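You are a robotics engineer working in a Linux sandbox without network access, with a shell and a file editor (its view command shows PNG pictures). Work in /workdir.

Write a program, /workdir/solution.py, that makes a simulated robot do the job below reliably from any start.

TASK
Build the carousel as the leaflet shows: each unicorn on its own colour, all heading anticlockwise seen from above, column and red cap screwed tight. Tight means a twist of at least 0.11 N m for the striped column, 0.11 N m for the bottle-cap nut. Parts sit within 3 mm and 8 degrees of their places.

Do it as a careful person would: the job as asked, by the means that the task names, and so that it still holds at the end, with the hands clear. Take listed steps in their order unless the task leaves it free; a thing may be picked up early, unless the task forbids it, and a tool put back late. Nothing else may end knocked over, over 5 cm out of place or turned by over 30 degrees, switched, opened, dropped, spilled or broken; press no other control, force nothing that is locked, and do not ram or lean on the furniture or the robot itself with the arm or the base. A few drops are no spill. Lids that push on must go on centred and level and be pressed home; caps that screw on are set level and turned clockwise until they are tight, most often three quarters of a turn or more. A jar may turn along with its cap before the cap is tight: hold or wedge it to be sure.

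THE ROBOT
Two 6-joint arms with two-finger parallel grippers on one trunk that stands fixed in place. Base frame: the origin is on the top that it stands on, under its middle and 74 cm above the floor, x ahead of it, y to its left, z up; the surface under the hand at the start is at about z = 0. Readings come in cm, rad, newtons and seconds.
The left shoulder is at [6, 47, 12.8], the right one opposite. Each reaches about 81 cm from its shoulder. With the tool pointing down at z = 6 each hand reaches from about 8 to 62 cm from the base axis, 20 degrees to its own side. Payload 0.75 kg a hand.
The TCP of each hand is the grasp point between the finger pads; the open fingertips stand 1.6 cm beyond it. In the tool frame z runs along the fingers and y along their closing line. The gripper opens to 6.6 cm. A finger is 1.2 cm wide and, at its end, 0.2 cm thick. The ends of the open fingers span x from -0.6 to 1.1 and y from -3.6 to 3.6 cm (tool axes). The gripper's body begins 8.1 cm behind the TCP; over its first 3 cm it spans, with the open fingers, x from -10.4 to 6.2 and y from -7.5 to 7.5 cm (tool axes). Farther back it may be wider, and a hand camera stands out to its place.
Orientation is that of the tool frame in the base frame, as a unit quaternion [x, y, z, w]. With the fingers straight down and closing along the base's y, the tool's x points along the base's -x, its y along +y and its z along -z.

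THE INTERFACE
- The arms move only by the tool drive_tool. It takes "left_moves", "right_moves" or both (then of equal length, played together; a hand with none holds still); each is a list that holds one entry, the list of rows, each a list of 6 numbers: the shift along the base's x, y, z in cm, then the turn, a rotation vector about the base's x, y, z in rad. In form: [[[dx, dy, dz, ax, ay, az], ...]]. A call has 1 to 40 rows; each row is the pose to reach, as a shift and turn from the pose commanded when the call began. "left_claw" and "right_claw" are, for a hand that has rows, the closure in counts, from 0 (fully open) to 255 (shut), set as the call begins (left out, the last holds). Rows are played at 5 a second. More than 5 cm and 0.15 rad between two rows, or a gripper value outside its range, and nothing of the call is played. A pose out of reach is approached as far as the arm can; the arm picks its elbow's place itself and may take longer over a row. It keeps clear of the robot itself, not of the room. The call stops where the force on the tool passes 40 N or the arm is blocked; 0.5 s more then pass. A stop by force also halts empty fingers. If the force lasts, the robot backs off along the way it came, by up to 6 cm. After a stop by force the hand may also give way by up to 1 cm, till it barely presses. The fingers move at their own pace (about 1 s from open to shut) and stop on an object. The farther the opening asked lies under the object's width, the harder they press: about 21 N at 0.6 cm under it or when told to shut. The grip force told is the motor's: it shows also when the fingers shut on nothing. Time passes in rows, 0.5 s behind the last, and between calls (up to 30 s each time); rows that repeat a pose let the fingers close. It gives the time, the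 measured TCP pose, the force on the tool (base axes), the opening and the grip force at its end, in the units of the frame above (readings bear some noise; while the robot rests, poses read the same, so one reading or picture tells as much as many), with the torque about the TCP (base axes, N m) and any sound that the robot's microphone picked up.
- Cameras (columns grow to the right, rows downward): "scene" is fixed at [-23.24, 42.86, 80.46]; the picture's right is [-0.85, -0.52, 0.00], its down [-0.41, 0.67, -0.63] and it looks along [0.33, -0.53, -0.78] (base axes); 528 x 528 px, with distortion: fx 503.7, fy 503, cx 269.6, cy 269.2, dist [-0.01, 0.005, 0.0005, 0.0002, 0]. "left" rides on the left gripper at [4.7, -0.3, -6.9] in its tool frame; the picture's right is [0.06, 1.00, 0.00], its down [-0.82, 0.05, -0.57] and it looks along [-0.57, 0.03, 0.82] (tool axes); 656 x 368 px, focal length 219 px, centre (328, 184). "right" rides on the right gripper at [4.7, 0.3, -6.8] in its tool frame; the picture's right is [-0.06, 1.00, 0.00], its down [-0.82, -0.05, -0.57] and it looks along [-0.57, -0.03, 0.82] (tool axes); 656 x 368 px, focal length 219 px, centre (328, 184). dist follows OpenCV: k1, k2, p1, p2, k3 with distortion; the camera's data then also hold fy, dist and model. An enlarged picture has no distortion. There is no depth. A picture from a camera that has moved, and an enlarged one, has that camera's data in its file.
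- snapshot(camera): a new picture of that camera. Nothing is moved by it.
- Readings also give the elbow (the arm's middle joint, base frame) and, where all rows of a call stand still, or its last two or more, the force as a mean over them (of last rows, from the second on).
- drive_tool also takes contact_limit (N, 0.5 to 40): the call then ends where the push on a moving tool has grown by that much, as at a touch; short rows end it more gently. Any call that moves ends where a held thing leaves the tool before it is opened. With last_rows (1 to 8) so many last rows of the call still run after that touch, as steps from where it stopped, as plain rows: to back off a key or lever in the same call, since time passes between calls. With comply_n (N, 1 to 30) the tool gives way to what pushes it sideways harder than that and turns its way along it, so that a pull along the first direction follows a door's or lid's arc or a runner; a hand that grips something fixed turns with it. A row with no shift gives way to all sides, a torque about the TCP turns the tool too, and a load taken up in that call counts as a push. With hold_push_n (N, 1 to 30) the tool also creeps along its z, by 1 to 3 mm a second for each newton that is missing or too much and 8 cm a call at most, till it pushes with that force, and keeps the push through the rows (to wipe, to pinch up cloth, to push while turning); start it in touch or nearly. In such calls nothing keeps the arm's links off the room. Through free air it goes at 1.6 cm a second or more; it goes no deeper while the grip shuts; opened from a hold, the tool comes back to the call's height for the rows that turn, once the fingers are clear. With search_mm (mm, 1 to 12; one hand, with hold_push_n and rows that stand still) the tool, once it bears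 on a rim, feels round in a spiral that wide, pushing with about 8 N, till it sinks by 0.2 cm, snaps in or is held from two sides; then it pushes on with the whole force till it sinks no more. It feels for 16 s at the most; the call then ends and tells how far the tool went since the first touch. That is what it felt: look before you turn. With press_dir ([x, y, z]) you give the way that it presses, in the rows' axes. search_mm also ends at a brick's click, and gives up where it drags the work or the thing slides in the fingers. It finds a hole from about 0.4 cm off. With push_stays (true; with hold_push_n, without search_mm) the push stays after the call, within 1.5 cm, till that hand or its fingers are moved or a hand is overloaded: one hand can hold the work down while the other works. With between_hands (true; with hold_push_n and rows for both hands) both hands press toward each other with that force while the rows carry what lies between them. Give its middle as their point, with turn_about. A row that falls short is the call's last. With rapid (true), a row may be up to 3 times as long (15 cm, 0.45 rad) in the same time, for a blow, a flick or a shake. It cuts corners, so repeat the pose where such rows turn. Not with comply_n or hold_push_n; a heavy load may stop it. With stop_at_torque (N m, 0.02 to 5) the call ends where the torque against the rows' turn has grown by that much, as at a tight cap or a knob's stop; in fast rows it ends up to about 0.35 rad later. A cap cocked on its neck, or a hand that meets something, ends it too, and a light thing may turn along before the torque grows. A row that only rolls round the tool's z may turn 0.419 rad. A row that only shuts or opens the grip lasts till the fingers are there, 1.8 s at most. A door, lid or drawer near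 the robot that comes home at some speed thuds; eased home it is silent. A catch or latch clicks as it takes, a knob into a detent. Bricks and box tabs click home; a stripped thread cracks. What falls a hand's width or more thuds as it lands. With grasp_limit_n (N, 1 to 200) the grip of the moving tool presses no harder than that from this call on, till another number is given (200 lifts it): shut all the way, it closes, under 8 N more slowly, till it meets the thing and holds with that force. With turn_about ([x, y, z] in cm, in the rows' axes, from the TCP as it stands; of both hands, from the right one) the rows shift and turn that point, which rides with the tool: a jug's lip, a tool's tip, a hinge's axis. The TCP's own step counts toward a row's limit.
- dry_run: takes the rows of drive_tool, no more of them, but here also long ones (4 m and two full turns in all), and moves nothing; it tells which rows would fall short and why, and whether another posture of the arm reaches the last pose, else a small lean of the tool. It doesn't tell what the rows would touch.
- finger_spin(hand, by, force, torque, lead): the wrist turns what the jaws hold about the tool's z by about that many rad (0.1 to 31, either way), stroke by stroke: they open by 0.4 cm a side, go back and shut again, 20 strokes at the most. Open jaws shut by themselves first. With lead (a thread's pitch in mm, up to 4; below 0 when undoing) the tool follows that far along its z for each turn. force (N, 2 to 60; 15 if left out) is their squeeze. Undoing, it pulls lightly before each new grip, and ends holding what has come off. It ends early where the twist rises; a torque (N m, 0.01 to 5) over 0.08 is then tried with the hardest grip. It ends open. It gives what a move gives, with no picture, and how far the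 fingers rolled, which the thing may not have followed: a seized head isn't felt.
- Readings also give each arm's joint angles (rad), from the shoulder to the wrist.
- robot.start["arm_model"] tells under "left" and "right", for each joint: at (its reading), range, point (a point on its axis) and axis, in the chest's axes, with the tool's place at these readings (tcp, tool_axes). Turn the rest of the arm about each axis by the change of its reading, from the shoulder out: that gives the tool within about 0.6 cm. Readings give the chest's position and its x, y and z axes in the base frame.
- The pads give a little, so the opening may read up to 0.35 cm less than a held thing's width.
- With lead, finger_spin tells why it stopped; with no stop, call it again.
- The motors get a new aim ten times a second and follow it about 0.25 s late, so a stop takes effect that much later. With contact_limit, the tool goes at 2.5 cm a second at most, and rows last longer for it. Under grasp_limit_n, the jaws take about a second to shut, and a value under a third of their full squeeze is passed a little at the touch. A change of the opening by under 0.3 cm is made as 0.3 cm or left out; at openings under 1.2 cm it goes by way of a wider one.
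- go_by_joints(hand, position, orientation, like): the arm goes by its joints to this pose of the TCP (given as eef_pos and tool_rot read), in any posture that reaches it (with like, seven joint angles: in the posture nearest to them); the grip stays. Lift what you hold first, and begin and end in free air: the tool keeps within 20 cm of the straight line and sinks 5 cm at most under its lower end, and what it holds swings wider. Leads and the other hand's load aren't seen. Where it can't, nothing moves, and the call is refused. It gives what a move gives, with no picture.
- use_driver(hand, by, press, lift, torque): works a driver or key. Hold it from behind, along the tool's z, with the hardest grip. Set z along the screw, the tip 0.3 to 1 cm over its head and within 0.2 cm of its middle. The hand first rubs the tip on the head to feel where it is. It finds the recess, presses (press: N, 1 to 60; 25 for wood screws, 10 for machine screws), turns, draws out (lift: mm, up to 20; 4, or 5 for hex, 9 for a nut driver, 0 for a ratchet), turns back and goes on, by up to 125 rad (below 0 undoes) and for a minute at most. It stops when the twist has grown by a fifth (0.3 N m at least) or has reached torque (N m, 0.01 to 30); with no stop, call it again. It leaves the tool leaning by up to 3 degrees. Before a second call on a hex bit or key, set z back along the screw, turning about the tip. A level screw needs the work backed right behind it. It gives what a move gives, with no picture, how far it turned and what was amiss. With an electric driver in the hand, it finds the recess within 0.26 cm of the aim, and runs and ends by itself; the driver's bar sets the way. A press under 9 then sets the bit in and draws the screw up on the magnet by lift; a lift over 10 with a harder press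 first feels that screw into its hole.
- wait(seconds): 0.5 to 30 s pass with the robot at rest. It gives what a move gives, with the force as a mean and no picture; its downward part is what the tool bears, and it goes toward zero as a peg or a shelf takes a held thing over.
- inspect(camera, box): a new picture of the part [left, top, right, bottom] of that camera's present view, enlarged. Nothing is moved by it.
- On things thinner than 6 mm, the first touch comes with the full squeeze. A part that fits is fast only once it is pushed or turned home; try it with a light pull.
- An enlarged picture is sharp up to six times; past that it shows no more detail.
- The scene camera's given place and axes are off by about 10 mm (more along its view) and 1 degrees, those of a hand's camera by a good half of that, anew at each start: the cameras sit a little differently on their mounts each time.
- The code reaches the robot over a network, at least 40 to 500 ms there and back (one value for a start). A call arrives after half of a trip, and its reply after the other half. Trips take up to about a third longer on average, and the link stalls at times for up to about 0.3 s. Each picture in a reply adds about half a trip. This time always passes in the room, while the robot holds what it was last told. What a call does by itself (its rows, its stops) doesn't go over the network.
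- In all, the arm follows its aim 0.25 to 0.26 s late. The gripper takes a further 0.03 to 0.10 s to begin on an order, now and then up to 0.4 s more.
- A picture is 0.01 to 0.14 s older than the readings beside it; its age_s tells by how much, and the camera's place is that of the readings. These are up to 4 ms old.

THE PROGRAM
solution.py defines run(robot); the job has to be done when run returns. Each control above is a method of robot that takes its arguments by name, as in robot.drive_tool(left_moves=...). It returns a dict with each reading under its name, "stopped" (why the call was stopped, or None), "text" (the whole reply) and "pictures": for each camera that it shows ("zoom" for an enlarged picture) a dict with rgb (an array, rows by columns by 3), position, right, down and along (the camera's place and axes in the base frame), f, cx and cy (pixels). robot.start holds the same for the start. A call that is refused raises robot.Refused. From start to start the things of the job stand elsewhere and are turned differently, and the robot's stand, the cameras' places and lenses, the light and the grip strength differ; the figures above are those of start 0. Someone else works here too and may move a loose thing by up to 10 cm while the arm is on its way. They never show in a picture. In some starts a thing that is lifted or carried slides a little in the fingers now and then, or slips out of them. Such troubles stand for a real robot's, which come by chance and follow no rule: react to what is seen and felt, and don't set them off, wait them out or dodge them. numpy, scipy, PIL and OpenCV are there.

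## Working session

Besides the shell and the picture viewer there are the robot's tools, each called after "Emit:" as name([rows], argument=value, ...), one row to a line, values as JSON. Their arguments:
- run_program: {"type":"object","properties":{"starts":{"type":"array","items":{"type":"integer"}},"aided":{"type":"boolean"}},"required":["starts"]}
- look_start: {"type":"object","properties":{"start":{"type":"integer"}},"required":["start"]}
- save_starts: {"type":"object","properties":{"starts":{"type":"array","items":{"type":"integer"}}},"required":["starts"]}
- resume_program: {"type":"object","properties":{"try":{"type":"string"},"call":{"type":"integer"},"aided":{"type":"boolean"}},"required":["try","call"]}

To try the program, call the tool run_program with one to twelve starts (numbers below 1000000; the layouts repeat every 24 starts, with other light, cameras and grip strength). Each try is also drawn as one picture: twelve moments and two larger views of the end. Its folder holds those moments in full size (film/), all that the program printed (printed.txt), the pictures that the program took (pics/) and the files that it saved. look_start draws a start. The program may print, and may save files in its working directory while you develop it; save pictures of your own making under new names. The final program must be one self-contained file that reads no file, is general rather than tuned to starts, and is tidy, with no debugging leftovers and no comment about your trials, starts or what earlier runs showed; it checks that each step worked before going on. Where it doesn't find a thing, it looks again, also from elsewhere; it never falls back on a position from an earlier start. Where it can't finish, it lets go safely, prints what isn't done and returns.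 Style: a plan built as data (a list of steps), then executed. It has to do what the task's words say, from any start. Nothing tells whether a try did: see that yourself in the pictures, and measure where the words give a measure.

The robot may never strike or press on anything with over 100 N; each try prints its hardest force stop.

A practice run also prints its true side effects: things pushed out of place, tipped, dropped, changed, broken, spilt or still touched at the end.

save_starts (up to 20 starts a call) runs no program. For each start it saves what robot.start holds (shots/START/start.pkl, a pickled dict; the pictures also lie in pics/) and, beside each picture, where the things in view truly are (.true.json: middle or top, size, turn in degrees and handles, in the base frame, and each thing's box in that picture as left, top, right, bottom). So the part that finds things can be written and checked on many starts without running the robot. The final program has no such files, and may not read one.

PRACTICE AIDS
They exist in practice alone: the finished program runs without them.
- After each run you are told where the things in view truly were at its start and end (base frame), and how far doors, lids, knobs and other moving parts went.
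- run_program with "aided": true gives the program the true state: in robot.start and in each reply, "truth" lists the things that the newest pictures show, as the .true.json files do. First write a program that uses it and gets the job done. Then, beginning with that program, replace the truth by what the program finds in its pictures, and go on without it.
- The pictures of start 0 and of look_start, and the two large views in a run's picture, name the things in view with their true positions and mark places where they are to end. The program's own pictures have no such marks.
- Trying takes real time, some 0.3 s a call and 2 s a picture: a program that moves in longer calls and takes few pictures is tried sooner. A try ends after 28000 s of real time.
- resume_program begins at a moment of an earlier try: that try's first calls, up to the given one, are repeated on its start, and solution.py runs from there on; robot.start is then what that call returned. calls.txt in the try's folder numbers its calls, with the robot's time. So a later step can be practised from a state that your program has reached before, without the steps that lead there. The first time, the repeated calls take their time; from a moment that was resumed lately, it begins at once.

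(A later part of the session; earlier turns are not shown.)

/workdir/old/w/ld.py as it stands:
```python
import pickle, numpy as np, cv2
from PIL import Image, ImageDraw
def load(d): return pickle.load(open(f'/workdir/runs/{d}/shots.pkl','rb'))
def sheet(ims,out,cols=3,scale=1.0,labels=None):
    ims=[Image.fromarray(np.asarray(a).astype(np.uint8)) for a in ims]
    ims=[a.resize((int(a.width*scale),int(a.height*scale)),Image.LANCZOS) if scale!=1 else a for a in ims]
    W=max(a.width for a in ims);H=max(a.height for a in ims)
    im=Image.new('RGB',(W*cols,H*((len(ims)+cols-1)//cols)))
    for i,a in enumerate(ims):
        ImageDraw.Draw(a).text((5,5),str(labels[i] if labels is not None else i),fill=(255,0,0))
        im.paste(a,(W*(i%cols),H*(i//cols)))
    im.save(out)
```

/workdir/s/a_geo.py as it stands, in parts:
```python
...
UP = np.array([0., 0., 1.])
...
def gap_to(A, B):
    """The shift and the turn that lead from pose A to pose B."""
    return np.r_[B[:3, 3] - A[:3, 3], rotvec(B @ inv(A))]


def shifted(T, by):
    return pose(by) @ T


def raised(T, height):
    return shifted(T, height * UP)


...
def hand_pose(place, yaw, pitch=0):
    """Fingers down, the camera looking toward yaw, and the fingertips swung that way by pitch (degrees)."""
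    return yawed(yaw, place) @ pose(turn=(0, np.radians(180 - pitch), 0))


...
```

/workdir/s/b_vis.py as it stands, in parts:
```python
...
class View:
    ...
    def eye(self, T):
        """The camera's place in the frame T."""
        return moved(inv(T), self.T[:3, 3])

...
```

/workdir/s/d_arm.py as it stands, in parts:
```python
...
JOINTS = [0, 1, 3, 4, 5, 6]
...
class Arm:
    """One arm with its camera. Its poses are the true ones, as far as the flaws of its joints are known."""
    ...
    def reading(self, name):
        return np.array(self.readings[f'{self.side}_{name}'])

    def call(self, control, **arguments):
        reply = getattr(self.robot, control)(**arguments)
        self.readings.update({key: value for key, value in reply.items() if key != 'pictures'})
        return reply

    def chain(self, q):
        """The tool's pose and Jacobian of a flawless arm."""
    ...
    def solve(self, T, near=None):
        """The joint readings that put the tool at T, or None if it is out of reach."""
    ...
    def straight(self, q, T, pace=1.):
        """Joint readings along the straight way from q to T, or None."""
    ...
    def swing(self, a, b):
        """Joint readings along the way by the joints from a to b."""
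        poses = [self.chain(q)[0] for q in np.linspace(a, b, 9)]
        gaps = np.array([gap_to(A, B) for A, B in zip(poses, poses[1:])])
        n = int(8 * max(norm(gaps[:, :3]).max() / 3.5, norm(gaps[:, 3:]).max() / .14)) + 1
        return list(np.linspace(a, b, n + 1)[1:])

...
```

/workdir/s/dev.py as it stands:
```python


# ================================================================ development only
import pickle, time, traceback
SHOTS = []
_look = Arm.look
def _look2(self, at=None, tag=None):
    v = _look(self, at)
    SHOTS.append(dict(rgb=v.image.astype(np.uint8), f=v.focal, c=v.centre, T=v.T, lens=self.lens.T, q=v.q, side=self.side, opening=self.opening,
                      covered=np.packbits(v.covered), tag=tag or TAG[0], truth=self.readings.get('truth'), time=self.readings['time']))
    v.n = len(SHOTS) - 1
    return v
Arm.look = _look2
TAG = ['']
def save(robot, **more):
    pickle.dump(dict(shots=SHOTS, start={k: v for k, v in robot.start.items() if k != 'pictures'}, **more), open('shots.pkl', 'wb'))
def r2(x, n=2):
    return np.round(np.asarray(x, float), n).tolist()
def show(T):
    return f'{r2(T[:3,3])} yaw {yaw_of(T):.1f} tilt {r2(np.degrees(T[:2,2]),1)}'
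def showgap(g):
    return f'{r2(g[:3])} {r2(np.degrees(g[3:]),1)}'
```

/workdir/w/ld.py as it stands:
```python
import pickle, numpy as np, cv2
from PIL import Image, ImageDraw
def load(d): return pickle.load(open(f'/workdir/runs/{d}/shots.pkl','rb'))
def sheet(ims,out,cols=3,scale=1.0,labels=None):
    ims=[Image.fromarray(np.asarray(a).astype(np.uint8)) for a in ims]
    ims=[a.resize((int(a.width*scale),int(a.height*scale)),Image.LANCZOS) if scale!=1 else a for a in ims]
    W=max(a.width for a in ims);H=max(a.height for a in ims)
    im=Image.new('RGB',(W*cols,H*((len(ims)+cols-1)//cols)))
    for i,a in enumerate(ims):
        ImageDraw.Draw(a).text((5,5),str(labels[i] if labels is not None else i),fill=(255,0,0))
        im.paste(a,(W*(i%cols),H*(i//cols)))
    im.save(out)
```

```bash
cd /workdir/runs; head -c 2600 008_start1/printed.txt; echo; grep -n "out of reach" 008_start1/printed.txt; echo ------; head -c 5000 005_start1/printed.txt; sed -n 60,72p 008_start1/calls.txt | cut -c1-220
```

```text
left err [-0.37, 0.57, 0.61] [-0.8, 1.2, 1.0] None 4.0
mount 0.8618345117277108 [3.81, 0.56, -5.73]
right err [-0.32, -0.51, 0.46] [0.8, 0.2, -0.5] None 15.3
mount 0.899763308666759 [4.43, 0.64, -6.09]
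(368, 656, 3) 402.1
{'stopped': None, 'text': "left hand would fall short: row 2, 3 (row 2: the arm would meet the robot's body; short by 6.2 cm and 0.0 rad; no clear posture reaches the last pose from here)", 'left hand would fall short': "row 2, 3 (row 2: the arm would meet the robot's body; short by 6.2 cm and 0.0 rad; no clear posture reaches the last pose from here)", 'pictures': {}}
right err [0.22, 0.42, -0.13] [-0.8, -0.6, 0.2] None 25.1
right err [-0.27, -0.07, 0.01] [-1.0, 1.5, 0.3] None 27.8
right err [-0.35, 0.32, -0.54] [-0.5, 0.1, 0.5] None 30.5
left err [0.16, -0.32, -0.39] [1.4, -0.2, -0.6] None 31.9
left err [0.13, 0.1, 0.57] [-0.8, -0.1, 0.8] None 33.8
left err [-0.14, 0.2, -0.78] [0.5, -0.7, -0.6] None 35.3
left err [-0.04, 0.06, 0.83] [1.1, 1.9, -0.0] None 37.9
left err [-0.0, 0.08, -0.41] [0.1, -0.8, -0.4] None 40.6
left err [-0.16, -0.38, 0.68] [-0.7, -0.3, 0.2] None 42.9
left err [0.03, -0.03, -1.04] [1.4, 1.4, -0.0] None 44.4
left err [-0.03, 0.22, 2.02] [2.3, -0.2, -1.6] None 46.2
time: 46.2
left_eef_pos: [14.58, 40.56, 10.45]
left_tool_rot: [0.27, 0.94, -0.039, 0.205]
left_wrist_force: [0.1, -4.4, 7.2]
left_wrist_torque: [0.31, 0.21, 0.12]
left_opening: 0.0
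left_grasp_force: 25.7
left_joint angles: [1.121, -1.271, 0.0, 2.798, -0.26, 1.285, 0.592]
left_elbow: [-5.7, 71.2, 27.4]
left hand out of reach, approached as far as the arm can: row 6 (row 6: the arm would meet the ro
left err [0.01, 0.13, -0.64] [-0.4, -0.4, 0.4] None 47.9
left err [0.02, 0.36, 0.17] [0.9, 0.8, -0.2] None 49.6
left err [0.06, -0.45, 0.32] [-1.2, -0.8, 0.1] None 50.5
left err [0.02, -0.2, -0.18] [1.4, 0.3, 0.4] None 52.1
left err [-0.05, 0.3, -0.2] [-0.8, -0.2, 0.1] None 53.8
left err [0.11, -0.23, 0.49] [0.1, 0.4, -0.3] None 56.9
left err [-0.0, 0.13, -0.38] [0.3, -1.9, 0.1] None 58.4
left err [0.02, -0.08, 0.04] [1.0, 0.7, 0.6] None 60.5
left err [-0.05, 0.09, 0.03] [0.6, 0.6, -0.0] None 62.1
left err [-0.12, 0.14, -0.28] [-0.6, 0.1, -0.6] None 64.4
left err [0.25, 0.59, -0.1] [1.0, 0.4, -0.3] None 66.4
settle [0.11, -0.61, 0.39] [-0.7, -0.4, 0.3] 68.1
settle [-0.1, -0.01, -0.4] [0.4, 0.2, 0.3] 69.9
settle [0.01, -0.04, -0.06] [0.2, -0.1, -0.3] 71.7
settle [-0.04, -0.06, -0.08] [-0.1, 0.1, 0.1] 73.5
settle [-0.02, 0.04, -0.2] [0.2, 0.0, -0.0] 75.4
  down [-0.06, -0.02, 0.28] [-0.1, -0.0, -0.1]
  down [-0.05, -0.12, 0.46] [-0.7, -0.2, -0.1]
  down [-0.06, 0.
27:left hand out of reach, approached as far as the arm can: row 6 (row 6: the arm would meet the ro
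------
<class 'list'>
left to [25 24 25] err [-0.18  0.13  0.42] [-0.34 -0.46  0.  ] None t 1.7 F [2.0, -0.4, 5.9]
3.679070234298706 time: 1.7
left_eef_pos: [24.82, 24.13, 25.42]
left_tool_rot: [0.0, 1.0, -0.003, 0.004]
left_wrist_force: [2.0, -0.4, 5.9]
left_wrist_torque: [0.24, 0.32, -0.07]
left_opening: 6.6
left_grasp_force: 0.0
left_joint angles: [0.885, -0.213, 0.0, 1.716, -0.003, 1.63, 0.883]
left_elbow: [5.72, 47.41, 43.4]
right_eef_pos: [39.57, -47.01, 20.45]
right_tool_rot: [0.0, 1.0, 0.001, -0.005]
right_wrist_force: [2.1, 0.9, 2.7]
right_wrist_torque: [0.12, 0.33, 0.02]
right_opening: 6.6
right_grasp_force: 0.1
right_joint angles: [-0.002, -0.066, 0.0, 1.73, 0.002, 1.491, -0.003]
right_elbow: [9.9, -47.01, 43.1]
left joints allow a turn about the tool's z of: [3.84, -2.094]
chest position: [-0.01, -0.0, 12.81]
chest axes: [[1.0, 0.0, 0.0], [0.0, 1.0, 0.0], [0.0, 0.0, 1.0]] ['stopped', 'text', 'time', 'left_eef_pos', 'left_tool_rot', 'left_wrist_force', 'left_wrist_torque', 'left_opening', 'left_grasp_force', 'left_joint angles', 'left_elbow', 'right_eef_pos', 'right_tool_rot', 'right_wrist_force', 'right_wrist_torque', 'right_opening', 'right_grasp_force', 'right_joint angles', 'right_elbow', "left joints allow a turn about the tool's z of", 'chest position', 'chest axes', 'truth', 'pictures'] [] 3.679074287414551
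left to [20 28 20] err [ 1.85 -1.32  1.  ] [  1.2    1.55 -57.64] None t 5.9 F [9.1, -9.1, 5.4]
left to [24 26 14] err [-2.09  0.78  6.98] [ -9.32 -16.53 -56.32] None t 6.6 F [6.3, -7.5, 5.2]
left to [24 26 14] err [-1.97  0.86  6.97] [ -9.25 -16.56 -55.92] None t 7.4 F [4.3, -6.5, 4.7]
left to [24 26 14] err [-1.88  0.96  6.97] [ -9.81 -16.37 -54.92] None t 8.2 F [3.1, -4.0, 4.3]
right to [ 25 -10  22] err [-0.09 -0.31 -0.13] [-0.46 -0.34  0.11] None t 11.9 F [-6.8, -15.1, -8.0]
right to [22 -5 16] err [ 0.19  0.24 -0.05] [-0.59  0.74  0.1 ] None t 15.1 F [3.7, 6.8, 4.0]
right to [22 -5 16] err [ 0.15  0.08 -0.51] [-0.41  0.45  0.42] None t 15.8 F [8.0, 11.4, 2.2]
60 62.2 s inspect
61 64.4 s drive_tool
62 66.4 s drive_tool
63 68.1 s drive_tool
64 69.9 s drive_tool
65 71.7 s drive_tool
66 73.5 s drive_tool
67 75.4 s drive_tool
68 76.4 s drive_tool
69 77.6 s drive_tool
70 79.0 s drive_tool
71 80.1 s drive_tool
72 81.9 s drive_tool
```

```bash
cd /workdir/s; cat > exp2.py <<'E'
def run(robot):
    rd = dict(robot.start)
    a = Arm(robot, rd, 'left')
    cmd = [a.q]
    def send(path, **k):
        S = a.chain(cmd[0])[0]
        r = a.call('drive_tool', left_moves=[[gap_to(S, a.chain(q)[0]).tolist() for q in path]], **k); cmd[0] = path[-1]
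        return r
    def rep(tag):
        print(tag, np.round((a.q - cmd[0]) * 1000).astype(int), r2(gap_to(a.chain(cmd[0])[0], a.tool)[:3]), rd['time'], rd['left_wrist_force'])
    rep('start')
    H = hand_pose((14, 2, 14), -90, 30); q0 = a.solve(H)
    p = a.swing(cmd[0], a.solve(hand_pose((14, 20, 24), -90, 10))); send(p); rep('went')
    send(a.swing(cmd[0], q0)); rep('went')
    a.call('wait', seconds=2); rep('wait')
    z = 0
    for d in [.3] * 8 + [-.3] * 10:
        z += d; send([a.solve(raised(H, z), q0)]); rep('z %.1f' % z)
    a.call('wait', seconds=2); rep('wait')
    rates = np.linalg.solve(a.chain(q0)[1], np.r_[-UP, 0, 0, 0]); print(rates)
    sg = np.where(rates > -.001, 1, -1); band = np.array([.008, .026, .016, .012, .018, .012])
    rng = np.random.default_rng(1)
    pats = dict(A=[1, 1, .6, .25, 0, 0], B=[1.5, 1.5, 1.5, 1.2, .9, .7, .5, .35, .2, .1, .05, 0, 0], C=[1.5, 1.5, -1.2, -1.2, .9, .9, -.7, -.7, .5, .5, -.35, -.35, .2, .2, 0])
    for name, pat in pats.items():
        for k in range(3):
            send([q0 + rng.normal(size=6) * .02] * 2)
            send([q0 - sg * band * f for f in pat]); rep(name)
            if k:
                for z in (-.5, -1, -2):
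                    send(a.straight(cmd[0], raised(H, z), .26)); rep('   z %.1f' % z)
    send([q0] * 2); rep('back')
    send([q0] * 3); rep('again')
    send([q0] * 3, left_claw=200); rep('claw')
    send(a.straight(cmd[0], raised(H, -1), .3), contact_limit=10); rep('contact')
E
cat a_geo.py b_vis.py d_arm.py dev.py exp2.py > ../solution.py
```

```text
(no output)
```

Emit:
run_program(starts=[1])

```text
start 1: the program ran to its end; ended at 84 s after 62 calls; force stops 0; side effects: none; picture: runs/009_start1/film.png
truly, at the start (base frame, cm): carousel base middle [16.7, 3.3, 3.8], turned -73.0 degrees; wooden spacer middle [-2.0, 27.8, 1.3], turned -107.0 degrees; carousel deck middle [2.0, -22.7, 1.6], turned -170.0 degrees; pink carousel unicorn middle [7.2, 28.4, 4.2], turned -92.0 degrees; yellow carousel unicorn middle [1.2, 28.6, 4.2], turned -92.0 degrees; green carousel unicorn middle [13.2, 28.3, 4.2], turned -92.0 degrees; blue carousel unicorn middle [6.9, 19.4, 4.2], turned -92.0 degrees; purple carousel unicorn middle [12.9, 19.3, 4.2], turned -92.0 degrees; striped canopy middle [22.5, -19.4, 3.0], turned 90.0 degrees; striped column middle [21.0, 19.0, 6.8], turned 88.0 degrees; bottle-cap nut middle [19.6, 38.1, 0.7], turned 113.0 degrees; coin chute middle [33.0, -64.5, 4.6], turned 180.0 degrees; rider board middle [11.6, 23.8, 1.1], turned -92.0 degrees; carousel leaflet middle [44.9, 3.5, 13.3], turned -81.0 degrees; canopy board middle [13.7, -19.4, 0.3], turned -90.0 degrees; sorter base middle [31.5, -86.0, 5.1], turned -90.0 degrees
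truly, at the end (base frame, cm): carousel base middle [16.7, 3.3, 3.8], turned -73.0 degrees; wooden spacer middle [-2.0, 27.8, 1.3], turned -107.0 degrees; carousel deck middle [2.0, -22.7, 1.6], turned -170.0 degrees; pink carousel unicorn middle [7.2, 28.4, 4.2], turned -92.0 degrees; yellow carousel unicorn middle [1.2, 28.6, 4.2], turned -92.0 degrees; green carousel unicorn middle [13.2, 28.3, 4.2], turned -92.0 degrees; blue carousel unicorn middle [6.9, 19.4, 4.2], turned -92.0 degrees; purple carousel unicorn middle [12.9, 19.3, 4.2], turned -92.0 degrees; striped canopy middle [22.5, -19.4, 3.0], turned 90.0 degrees; striped column middle [21.0, 19.0, 6.8], turned 88.0 degrees; canopy board middle [13.7, -19.4, 0.3], turned -90.0 degrees; coin chute middle [33.0, -64.5, 4.6], turned 180.0 degrees; rider board middle [11.6, 23.8, 1.1], turned -92.0 degrees; carousel leaflet middle [44.9, 3.5, 13.3], turned -81.0 degrees; sorter base middle [31.5, -86.0, 5.1], turned -90.0 degrees; coin sorter leaflet middle [58.4, -86.0, 13.3], turned -90.0 degrees
.0, 6.4]
z -0.3 [-1 -8  0  2  8  0] [-0.02, 0.14, 0.31] 21.0 [-0.2, -2.4, 6.7]
z -0.6 [-2 -7  0  3  7 -1] [-0.02, 0.13, 0.26] 21.8 [0.6, -2.2, 7.0]
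wait [-1 -4  3  3  6 -1] [-0.03, 0.17, 0.03] 24.3 [0.1, 4.0, 3.6]
[ 2.62163930e-08  1.20843413e-02  2.02765179e-02  6.85371868e-03
 -3.18622508e-02 -8.88794169e-03]
A [-1  3  1  6 -1 -2] [-0.02, -0.02, -0.12] 27.1 [1.4, -3.1, 5.3]
A [ -4   7   3  16  -3 -13] [0.0, 0.02, -0.37] 29.8 [2.3, -7.1, 4.7]
   z -0.5 [ -4   0   1  16   3 -14] [-0.01, 0.05, -0.04] 30.8 [0.6, -2.3, 3.9]
   z -1.0 [-4 -4  0 12  4 -9] [-0.0, 0.07, 0.16] 31.8 [1.0, -2.4, 7.6]
   z -2.0 [ -3  -4  -3  13   7 -11] [-0.02, 0.02, 0.25] 33.1 [1.3, -2.1, 6.9]
A [-4  9  2  9  4 -7] [0.04, 0.11, -0.52] 35.9 [2.8, -8.7, 3.1]
   z -0.5 [-3  3 -1  6  6 -5] [0.02, 0.07, -0.16] 36.8 [1.0, -5.6, 4.9]
   z -1.0 [-3 -3  0  5  8 -5] [0.02, 0.13, 0.08] 37.8 [1.8, -3.8, 5.8]
   z -2.0 [-2 -3  0  4  3 -4] [0.01, 0.04, 0.14] 39.2 [1.2, -1.8, 6.8]
B [-3 -8  1  6  3 -4] [0.03, 0.1, 0.29] 43.3 [1.3, -0.6, 5.9]
B [ -5  -9   6  18  -1 -18] [-0.01, 0.13, 0.24] 47.5 [0.6, -2.3, 6.7]
   z -0.5 [ -5  -9   5  20   1 -17] [-0.05, 0.14, 0.26] 48.5 [-0.4, -2.3, 6.4]
   z -1.0 [ -3  -6   4   9  -1 -11] [0.01, 0.09, 0.16] 49.5 [2.0, -2.2, 6.5]
   z -2.0 [-3 -6  4  8  0 -9] [0.02, 0.1, 0.15] 50.8 [0.3, -2.5, 6.3]
B [ -4  -6   3  12   0 -13] [-0.01, 0.07, 0.19] 55.0 [1.4, 1.3, 4.1]
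   z -0.5 [-4 -7 -1  9  6 -9] [0.02, 0.09, 0.32] 56.0 [0.6, -1.8, 6.3]
   z -1.0 [-3 -8  1  7  6 -5] [-0.01, 0.14, 0.29] 56.9 [0.4, -1.3, 6.1]
   z -2.0 [-2 -8  2  8  5 -8] [-0.04, 0.13, 0.25] 58.3 [-0.1, -1.8, 6.8]
C [ 3  8 14  7  1 -4] [-0.32, 0.34, -0.88] 63.0 [-0.4, 1.8, -2.2]
C [ 1  9  7  7  6 -4] [-0.23, 0.25, -0.72] 67.5 [-0.4, 0.1, -0.2]
   z -0.5 [ 1  3 -1  4  4 -2] [-0.09, 0.03, -0.14] 68.5 [0.8, -4.6, 6.1]
   z -1.0 [ 1 -3  3  4  4 -4] [-0.12, 0.12, 0.03] 69.4 [0.0, -4.2, 6.4]
   z -2.0 [ 1 -8  0  4  7 -6] [-0.14, 0.1, 0.29] 70.8 [0.3, -2.2, 7.6]
C [ 0 10  8  4  5 -4] [-0.12, 0.3, -0.8] 75.3 [0.6, 2.4, -1.4]
   z -0.5 [ 0  4  0  3  4 -2] [-0.06, 0.06, -0.24] 76.3 [1.3, -6.2, 5.5]
   z -1.0 [ 0 -2  2  2  4  2] [-0.06, 0.12, -0.01] 77.3 [1.3, -3.8, 5.6]
   z -2.0 [ 0 -7 -1  1  7  3] [-0.05, 0.08, 0.3] 78.7 [1.2, -2.2, 6.8]
back [ 0 20 18  7 -4 -7] [-0.17, 0.4, -1.5] 79.6 [-0.1, 4.3, -8.3]
again [ 0 19 16  7 -4 -7] [-0.15, 0.36, -1.4] 80.8 [-1.0, 3.2, -7.1]
claw [-1 18 15  7 -4 -7] [-0.13, 0.33, -1.34] 82.6 [-0.5, 0.4, -6.8]
contact [-1  5 -1  4  8 -7] [-0.06, 0.1, -0.28] 84.0 [1.0, -6.6, 4.0]
```

```bash
cd /workdir/runs; cat 009_start1/printed.txt | head -48
```

```text
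start [0 0 0 0 0 0] [0.0, 0.0, 0.0] 0.0 [0.0, -0.1, 0.4]
went [-6 14 -9  5 13  6] [0.09, -0.04, -0.14] 3.0 [4.4, -10.2, 5.9]
went [ -6 -11  23   6   7  -9] [0.0, 0.8, -0.43] 5.0 [-1.7, 12.4, -2.0]
wait [-4 -8 20  6  3 -9] [-0.03, 0.64, -0.42] 7.8 [-2.0, 12.8, -0.6]
z 0.3 [-3 -4 18  8 -4 -9] [-0.04, 0.44, -0.47] 8.5 [-2.7, 12.4, -4.5]
z 0.6 [ -3   0  19   8  -5 -10] [-0.05, 0.45, -0.68] 9.3 [-1.9, 11.8, -5.3]
z 0.9 [-3  3 19  8 -3 -8] [-0.06, 0.44, -0.8] 10.1 [-1.0, 8.9, -4.6]
z 1.2 [ -3   7  19   8  -4 -10] [-0.06, 0.43, -0.99] 10.8 [-1.8, 8.9, -6.2]
z 1.5 [ -3  10  16   9  -1 -10] [-0.06, 0.38, -1.02] 11.6 [-2.4, 6.9, -6.8]
z 1.8 [ -3  13  18  11  -3 -12] [-0.07, 0.39, -1.21] 12.4 [-1.7, 5.9, -6.0]
z 2.1 [ -3  16  19   8  -4 -10] [-0.05, 0.39, -1.4] 13.2 [-0.5, 4.7, -8.0]
z 2.4 [ -3  19  15   8  -1 -10] [-0.02, 0.31, -1.38] 14.0 [-0.7, 3.7, -7.7]
z 2.1 [-4 16  7  6 10 -6] [-0.02, 0.31, -1.05] 14.7 [0.8, -0.4, -2.5]
z 1.8 [-3 13  0  4  7 -3] [0.04, 0.11, -0.66] 15.5 [2.6, -8.8, 3.8]
z 1.5 [-3  9  0  3  7 -1] [0.05, 0.09, -0.45] 16.3 [3.1, -9.0, 4.9]
z 1.2 [-2  6  0  1  9  1] [0.02, 0.14, -0.34] 17.1 [3.3, -7.8, 5.4]
z 0.9 [-2  3 -4  1 11  2] [0.02, 0.07, -0.05] 17.9 [2.3, -5.5, 5.7]
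z 0.6 [-2 -1 -3  3  9 -1] [0.01, 0.08, 0.07] 18.7 [1.2, -4.4, 6.1]
z 0.3 [-2 -4 -1  2  7  0] [0.01, 0.11, 0.14] 19.5 [0.1, -3.0, 6.0]
z -0.0 [-2 -8 -1  2 10  0] [0.0, 0.15, 0.29] 20.2 [0.8, -2.0, 6.4]
z -0.3 [-1 -8  0  2  8  0] [-0.02, 0.14, 0.31] 21.0 [-0.2, -2.4, 6.7]
z -0.6 [-2 -7  0  3  7 -1] [-0.02, 0.13, 0.26] 21.8 [0.6, -2.2, 7.0]
wait [-1 -4  3  3  6 -1] [-0.03, 0.17, 0.03] 24.3 [0.1, 4.0, 3.6]
[ 2.62163930e-08  1.20843413e-02  2.02765179e-02  6.85371868e-03
 -3.18622508e-02 -8.88794169e-03]
A [-1  3  1  6 -1 -2] [-0.02, -0.02, -0.12] 27.1 [1.4, -3.1, 5.3]
A [ -4   7   3  16  -3 -13] [0.0, 0.02, -0.37] 29.8 [2.3, -7.1, 4.7]
   z -0.5 [ -4   0   1  16   3 -14] [-0.01, 0.05, -0.04] 30.8 [0.6, -2.3, 3.9]
   z -1.0 [-4 -4  0 12  4 -9] [-0.0, 0.07, 0.16] 31.8 [1.0, -2.4, 7.6]
   z -2.0 [ -3  -4  -3  13   7 -11] [-0.02, 0.02, 0.25] 33.1 [1.3, -2.1, 6.9]
A [-4  9  2  9  4 -7] [0.04, 0.11, -0.52] 35.9 [2.8, -8.7, 3.1]
   z -0.5 [-3  3 -1  6  6 -5] [0.02, 0.07, -0.16] 36.8 [1.0, -5.6, 4.9]
   z -1.0 [-3 -3  0  5  8 -5] [0.02, 0.13, 0.08] 37.8 [1.8, -3.8, 5.8]
   z -2.0 [-2 -3  0  4  3 -4] [0.01, 0.04, 0.14] 39.2 [1.2, -1.8, 6.8]
B [-3 -8  1  6  3 -4] [0.03, 0.1, 0.29] 43.3 [1.3, -0.6, 5.9]
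B [ -5  -9   6  18  -1 -18] [-0.01, 0.13, 0.24] 47.5 [0.6, -2.3, 6.7]
   z -0.5 [ -5  -9   5  20   1 -17] [-0.05, 0.14, 0.26] 48.5 [-0.4, -2.3, 6.4]
   z -1.0 [ -3  -6   4   9  -1 -11] [0.01, 0.09, 0.16] 49.5 [2.0, -2.2, 6.5]
   z -2.0 [-3 -6  4  8  0 -9] [0.02, 0.1, 0.15] 50.8 [0.3, -2.5, 6.3]
B [ -4  -6   3  12   0 -13] [-0.01, 0.07, 0.19] 55.0 [1.4, 1.3, 4.1]
   z -0.5 [-4 -7 -1  9  6 -9] [0.02, 0.09, 0.32] 56.0 [0.6, -1.8, 6.3]
   z -1.0 [-3 -8  1  7  6 -5] [-0.01, 0.14, 0.29] 56.9 [0.4, -1.3, 6.1]
   z -2.0 [-2 -8  2  8  5 -8] [-0.04, 0.13, 0.25] 58.3 [-0.1, -1.8, 6.8]
C [ 3  8 14  7  1 -4] [-0.32, 0.34, -0.88] 63.0 [-0.4, 1.8, -2.2]
C [ 1  9  7  7  6 -4] [-0.23, 0.25, -0.72] 67.5 [-0.4, 0.1, -0.2]
   z -0.5 [ 1  3 -1  4  4 -2] [-0.09, 0.03, -0.14] 68.5 [0.8, -4.6, 6.1]
   z -1.0 [ 1 -3  3  4  4 -4] [-0.12, 0.12, 0.03] 69.4 [0.0, -4.2, 6.4]
   z -2.0 [ 1 -8  0  4  7 -6] [-0.14, 0.1, 0.29] 70.8 [0.3, -2.2, 7.6]
```

```bash
cd /workdir/w; python -c "
from ld import *
D=load('008_start1');S=D['shots']
print([(i,s['tag']) for i,s in enumerate(S)])
I=(0,1,5,8,9,10,11,12,13,14)
sheet([S[i]['rgb'] for i in I],'a.png',2,1.0,I)
I=(15,16,17,18,19,2)
sheet([S[i]['rgb'] for i in I],'b.png',2,1.0,I)
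"
```

```text
[(0, 'survey'), (1, 'survey'), (2, 'survey'), (3, 'survey'), (4, 'deck'), (5, 'deck'), (6, 'deck'), (7, 'deck'), (8, 'deck'), (9, 'deck'), (10, 'spacer'), (11, 'spacer'), (12, 'nut'), (13, 'nut'), (14, 'column'), (15, 'column'), (16, 'unicorn'), (17, 'unicorn'), (18, 'unicorn'), (19, 'unicorn')]
```

View /workdir/w/a.png

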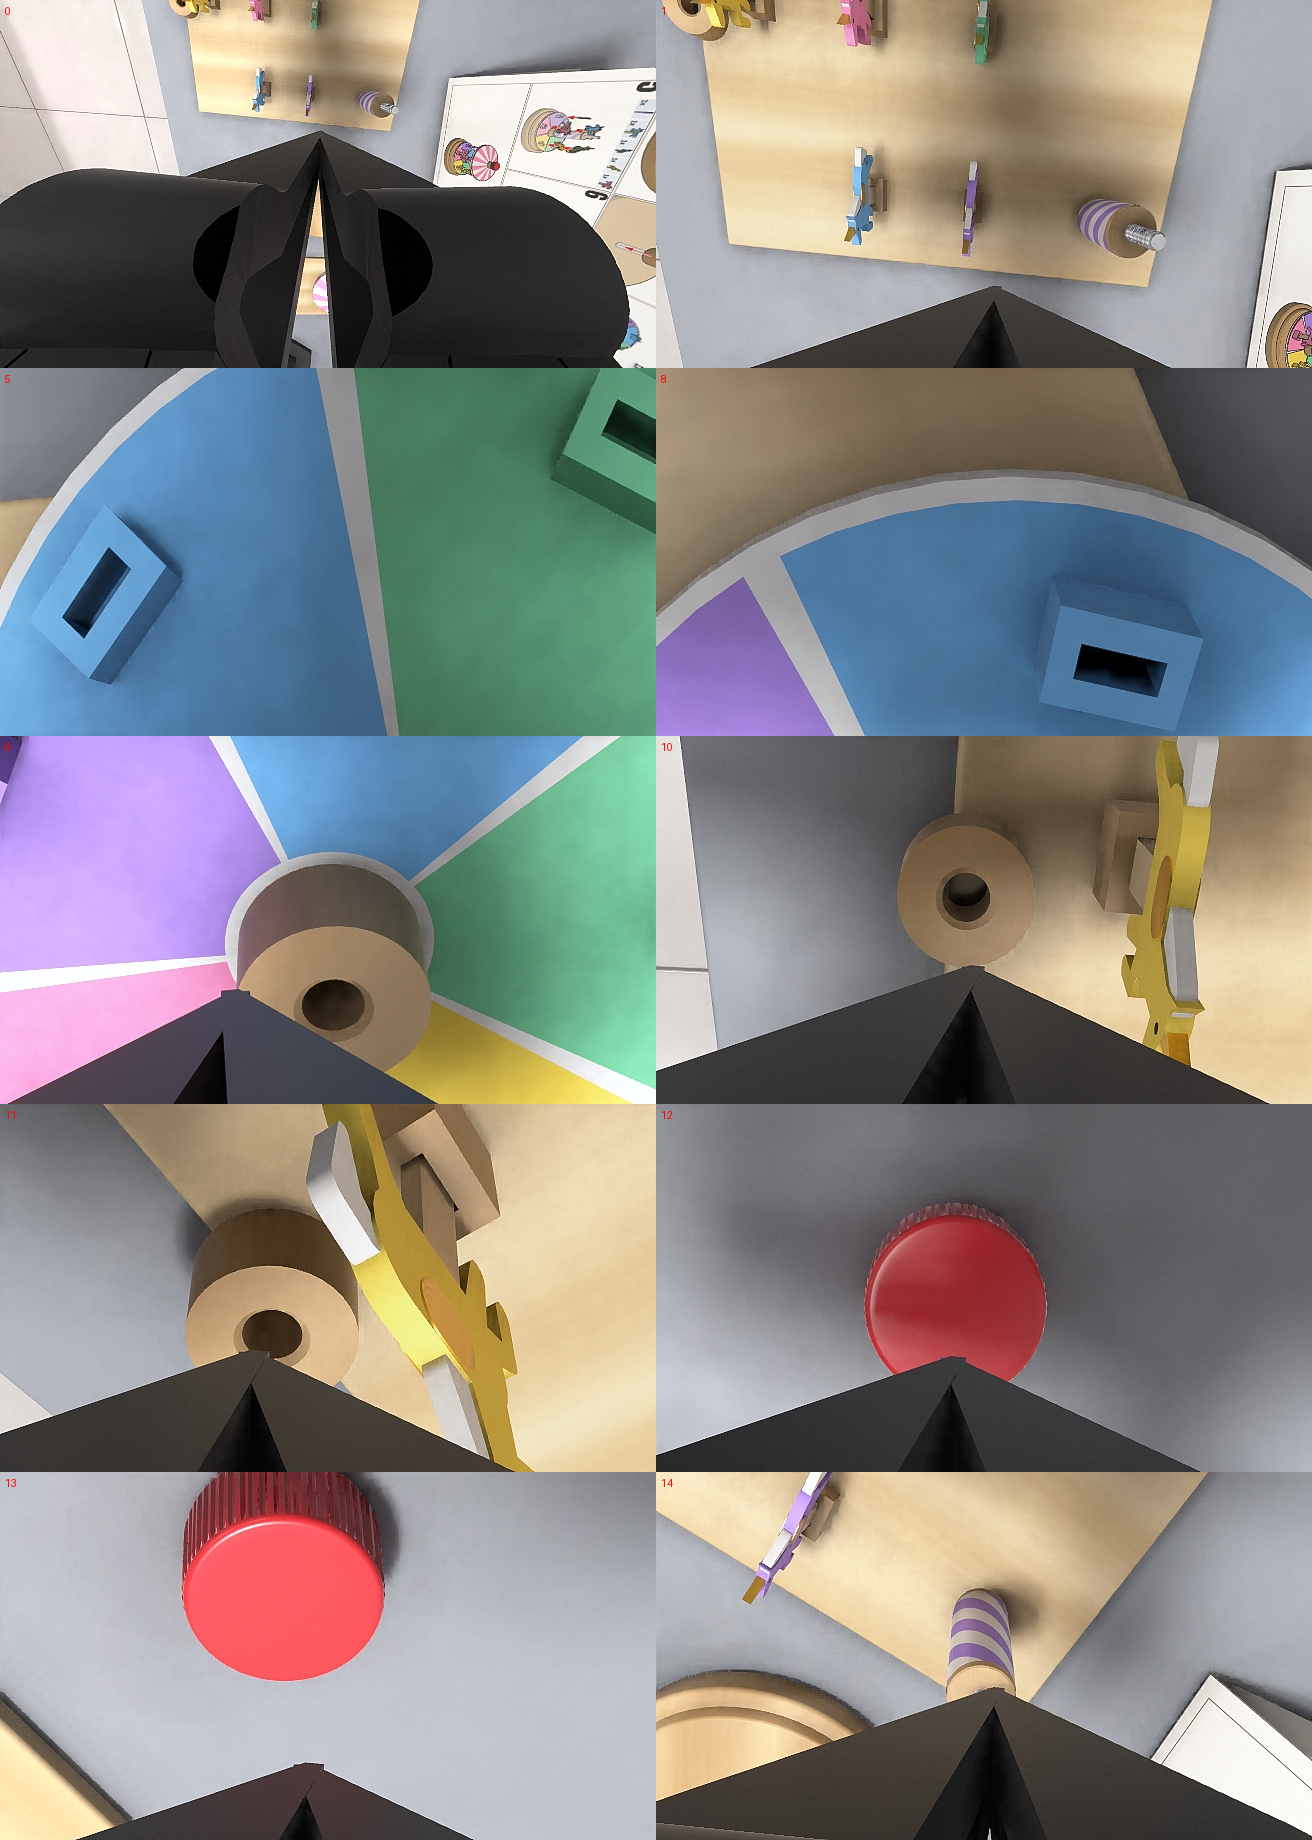

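View /workdir/w/b.png

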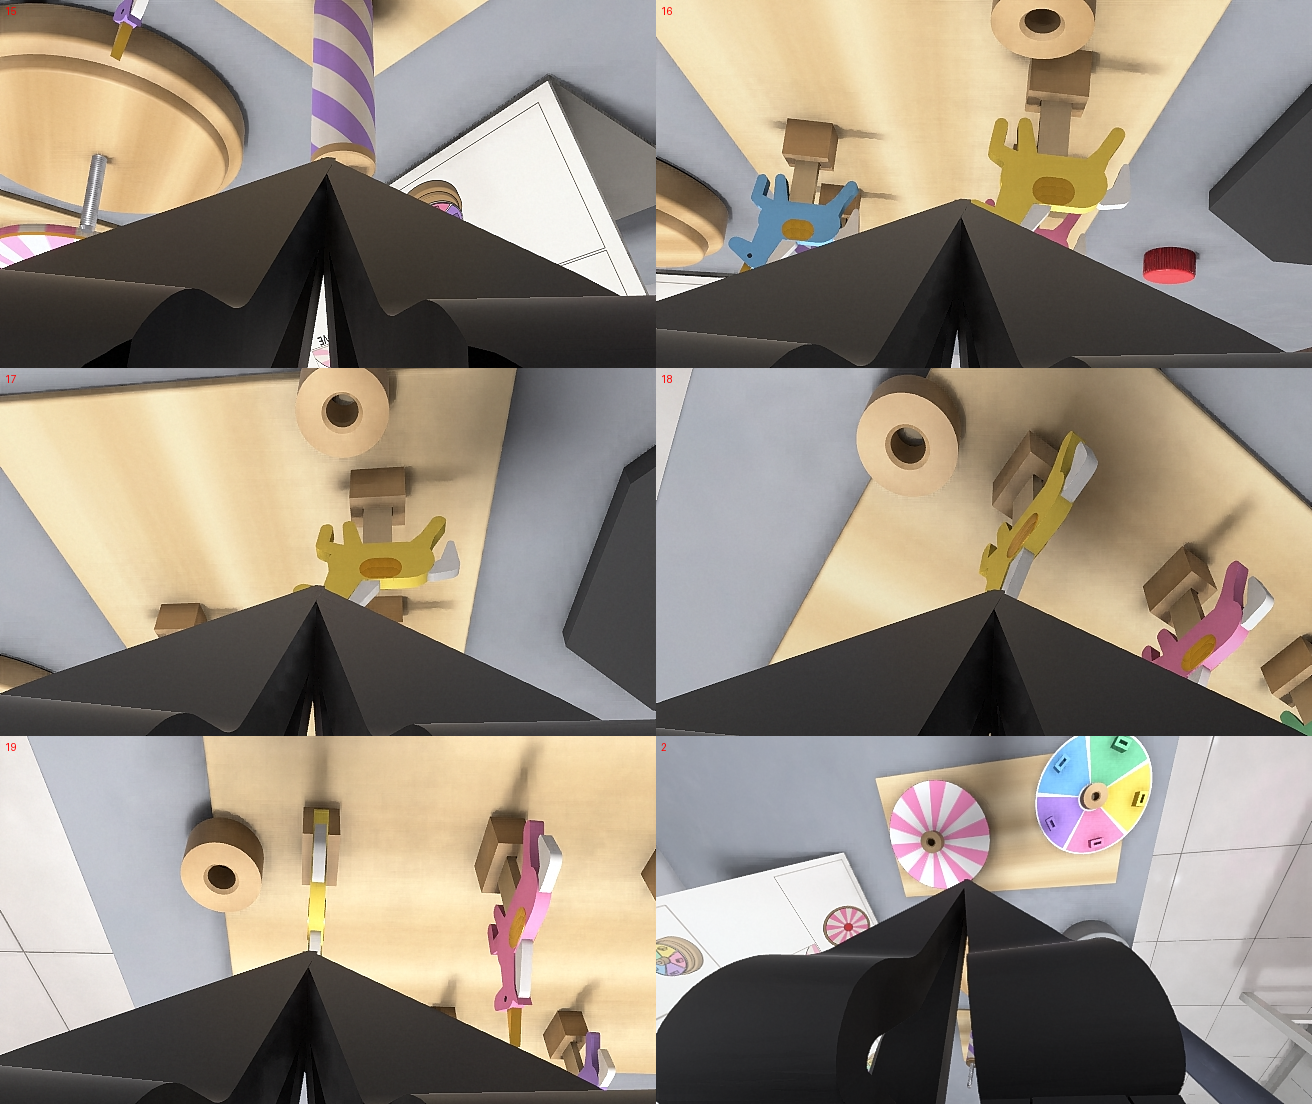

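```bash
cd /workdir/s; cat > exp2.py <<'E'
def run(robot):
    rd = dict(robot.start)
    a = Arm(robot, rd, 'left')
    cmd = [a.q]
    def send(path, **k):
        S = a.chain(cmd[0])[0]
        r = a.call('drive_tool', left_moves=[[gap_to(S, a.chain(q)[0]).tolist() for q in path]], **k); cmd[0] = path[-1]
        return r
    def rep(tag):
        q = a.reading('joint angles')[JOINTS]
        tau = a.chain(q)[1].T @ np.r_[a.reading('wrist_force') / 100, a.reading('wrist_torque')]
        print(tag, np.round((cmd[0] - q0) * 1000).astype(int), np.round((q - q0) * 1000).astype(int), r2(tau), r2(gap_to(a.chain(cmd[0])[0], a.tool)[:3]))
    H = hand_pose((14, 2, 14), -90, 30); q0 = a.solve(H); print(q0)
    p = a.swing(cmd[0], a.solve(hand_pose((14, 20, 24), -90, 10))); send(p)
    send(a.swing(cmd[0], q0)); rep('went')
    x = 0
    for d in [.4] + [.04] * 12 + [-.08] * 10:
        x += d; send([a.solve(shifted(H, [x, 0, 0]), q0)] * 4); rep('x %.2f' % x)
    for j in (3, 5, 4, 2, 1):
        send([q0] * 2)
        u = 0
        for d in [.02] + [.004] * 4 + [-.004] * 8:
            u += d; send([q0 + np.eye(6)[j] * u] * 4); rep('j%d' % j)
E
cat a_geo.py b_vis.py d_arm.py dev.py exp2.py > ../solution.py
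```

```text
(no output)
```

Emit:
run_program(starts=[1])

```text
start 1: the program ran to its end; ended at 131 s after 95 calls; force stops 0; side effects: none; picture: runs/010_start1/film.png
truly, at the start (base frame, cm): carousel base middle [16.7, 3.3, 3.8], turned -73.0 degrees; wooden spacer middle [-2.0, 27.8, 1.3], turned -107.0 degrees; carousel deck middle [2.0, -22.7, 1.6], turned -170.0 degrees; pink carousel unicorn middle [7.2, 28.4, 4.2], turned -92.0 degrees; yellow carousel unicorn middle [1.2, 28.6, 4.2], turned -92.0 degrees; green carousel unicorn middle [13.2, 28.3, 4.2], turned -92.0 degrees; blue carousel unicorn middle [6.9, 19.4, 4.2], turned -92.0 degrees; purple carousel unicorn middle [12.9, 19.3, 4.2], turned -92.0 degrees; striped canopy middle [22.5, -19.4, 3.0], turned 90.0 degrees; striped column middle [21.0, 19.0, 6.8], turned 88.0 degrees; bottle-cap nut middle [19.6, 38.1, 0.7], turned 113.0 degrees; coin chute middle [33.0, -64.5, 4.6], turned 180.0 degrees; rider board middle [11.6, 23.8, 1.1], turned -92.0 degrees; carousel leaflet middle [44.9, 3.5, 13.3], turned -81.0 degrees; canopy board middle [13.7, -19.4, 0.3], turned -90.0 degrees; sorter base middle [31.5, -86.0, 5.1], turned -90.0 degrees
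truly, at the end (base frame, cm): carousel base middle [16.7, 3.3, 3.8], turned -73.0 degrees; wooden spacer middle [-2.0, 27.8, 1.3], turned -107.0 degrees; carousel deck middle [2.0, -22.7, 1.6], turned -170.0 degrees; pink carousel unicorn middle [7.2, 28.4, 4.2], turned -92.0 degrees; yellow carousel unicorn middle [1.2, 28.6, 4.2], turned -92.0 degrees; green carousel unicorn middle [13.2, 28.3, 4.2], turned -92.0 degrees; blue carousel unicorn middle [6.9, 19.4, 4.2], turned -92.0 degrees; purple carousel unicorn middle [12.9, 19.3, 4.2], turned -92.0 degrees; striped canopy middle [22.5, -19.4, 3.0], turned 90.0 degrees; canopy board middle [13.7, -19.4, 0.3], turned -90.0 degrees; coin chute middle [33.0, -64.5, 4.6], turned 180.0 degrees; rider board middle [11.6, 23.8, 1.1], turned -92.0 degrees; carousel leaflet middle [44.9, 3.5, 13.3], turned -81.0 degrees; sorter base middle [31.5, -86.0, 5.1], turned -90.0 degrees; coin sorter leaflet middle [58.4, -86.0, 13.3], turned -90.0 degrees
, 0.02] [-0.01, -0.04, -0.27]
j2 [ 0  0 32  0  0  0] [ -4   7  34  18  -1 -18] [-0.21, -1.63, -3.47, 0.15, -1.41, 0.01] [-0.01, 0.02, -0.34]
j2 [ 0  0 36  0  0  0] [ -4   7  38  18  -1 -18] [-0.36, -1.37, -2.69, 0.09, -1.2, 0.02] [0.0, 0.02, -0.3]
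j2 [ 0  0 32  0  0  0] [ -4   7  38  18   1 -18] [-0.76, 0.11, 0.54, -0.19, -0.04, 0.03] [-0.03, 0.16, -0.47]
j2 [ 0  0 28  0  0  0] [ -4   7  38  18   1 -18] [0.06, 0.43, 0.61, 0.01, 0.3, 0.01] [-0.06, 0.27, -0.61]
j2 [ 0  0 24  0  0  0] [ -4   7  38  18   1 -16] [0.3, 1.93, 4.39, -0.13, 1.76, 0.02] [-0.08, 0.35, -0.71]
j2 [ 0  0 20  0  0  0] [ -4   7  34   9   3 -13] [-0.06, 0.5, 1.12, -0.02, 0.8, 0.03] [-0.02, 0.44, -0.79]
j2 [ 0  0 16  0  0  0] [ -4   7  31  12   3 -13] [0.87, 2.15, 4.13, -0.04, 1.74, -0.03] [-0.11, 0.42, -0.83]
j2 [ 0  0 12  0  0  0] [ -4   5  29  12   3 -13] [0.31, 1.8, 3.34, -0.09, 1.61, 0.01] [-0.11, 0.49, -0.92]
j2 [0 0 8 0 0 0] [ -4   5  24  12   3 -13] [0.18, 1.65, 3.85, -0.16, 1.79, 0.0] [-0.11, 0.44, -0.84]
j2 [0 0 4 0 0 0] [ -4   5  22  14  -1 -13] [0.18, 1.06, 2.48, -0.11, 1.49, -0.02] [-0.11, 0.45, -0.91]
j1 [ 0 20  0  0  0  0] [ -4  12  13  12  -2 -13] [-0.01, -0.38, 1.48, -0.04, 1.02, 0.03] [-0.05, 0.31, -0.08]
j1 [ 0 24  0  0  0  0] [ -4  14  13  12  -4 -13] [-0.32, -1.34, -0.2, -0.09, 0.55, -0.02] [-0.06, 0.28, 0.03]
j1 [ 0 28  0  0  0  0] [ -4  23  13  11   1 -11] [-0.01, 0.04, 3.36, -0.11, 1.84, 0.05] [-0.05, 0.35, -0.22]
j1 [ 0 32  0  0  0  0] [ -4  24  11  11   1 -11] [-0.18, -0.28, 1.81, -0.15, 1.32, -0.01] [-0.05, 0.32, -0.09]
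j1 [ 0 36  0  0  0  0] [ -4  26  11  11  -4 -11] [0.12, -1.3, -0.19, -0.04, 0.56, -0.06] [-0.05, 0.22, 0.05]
j1 [ 0 32  0  0  0  0] [ -4  28  11  11  -4 -11] [-0.29, -0.23, 1.16, -0.12, 0.65, 0.03] [-0.05, 0.22, -0.15]
j1 [ 0 28  0  0  0  0] [ -4  28  11  11  -1 -11] [0.1, 0.37, 2.61, -0.1, 1.21, 0.02] [-0.07, 0.27, -0.35]
j1 [ 0 24  0  0  0  0] [ -4  28  11  11  -1 -13] [0.25, -0.43, -0.62, 0.08, 0.07, -0.01] [-0.07, 0.27, -0.52]
j1 [ 0 20  0  0  0  0] [ -4  28  11  11  -1 -11] [-0.22, 0.81, 1.18, -0.09, 0.36, 0.02] [-0.07, 0.25, -0.7]
j1 [ 0 16  0  0  0  0] [ -4  28  10  11   5 -11] [0.1, 2.09, 2.95, -0.09, 0.9, 0.04] [-0.07, 0.32, -0.9]
j1 [ 0 12  0  0  0  0] [ -4  28  10  11   5 -11] [-0.48, 1.52, 0.75, -0.11, 0.16, 0.04] [-0.07, 0.31, -1.04]
j1 [0 8 0 0 0 0] [ -2  26   8   9   5 -11] [0.07, 1.71, 1.42, -0.03, 0.26, 0.0] [-0.04, 0.29, -1.18]
j1 [0 4 0 0 0 0] [ -4  26   8  18   3 -16] [0.28, 1.31, -1.31, 0.06, -0.92, -0.03] [-0.16, 0.22, -1.29]
```

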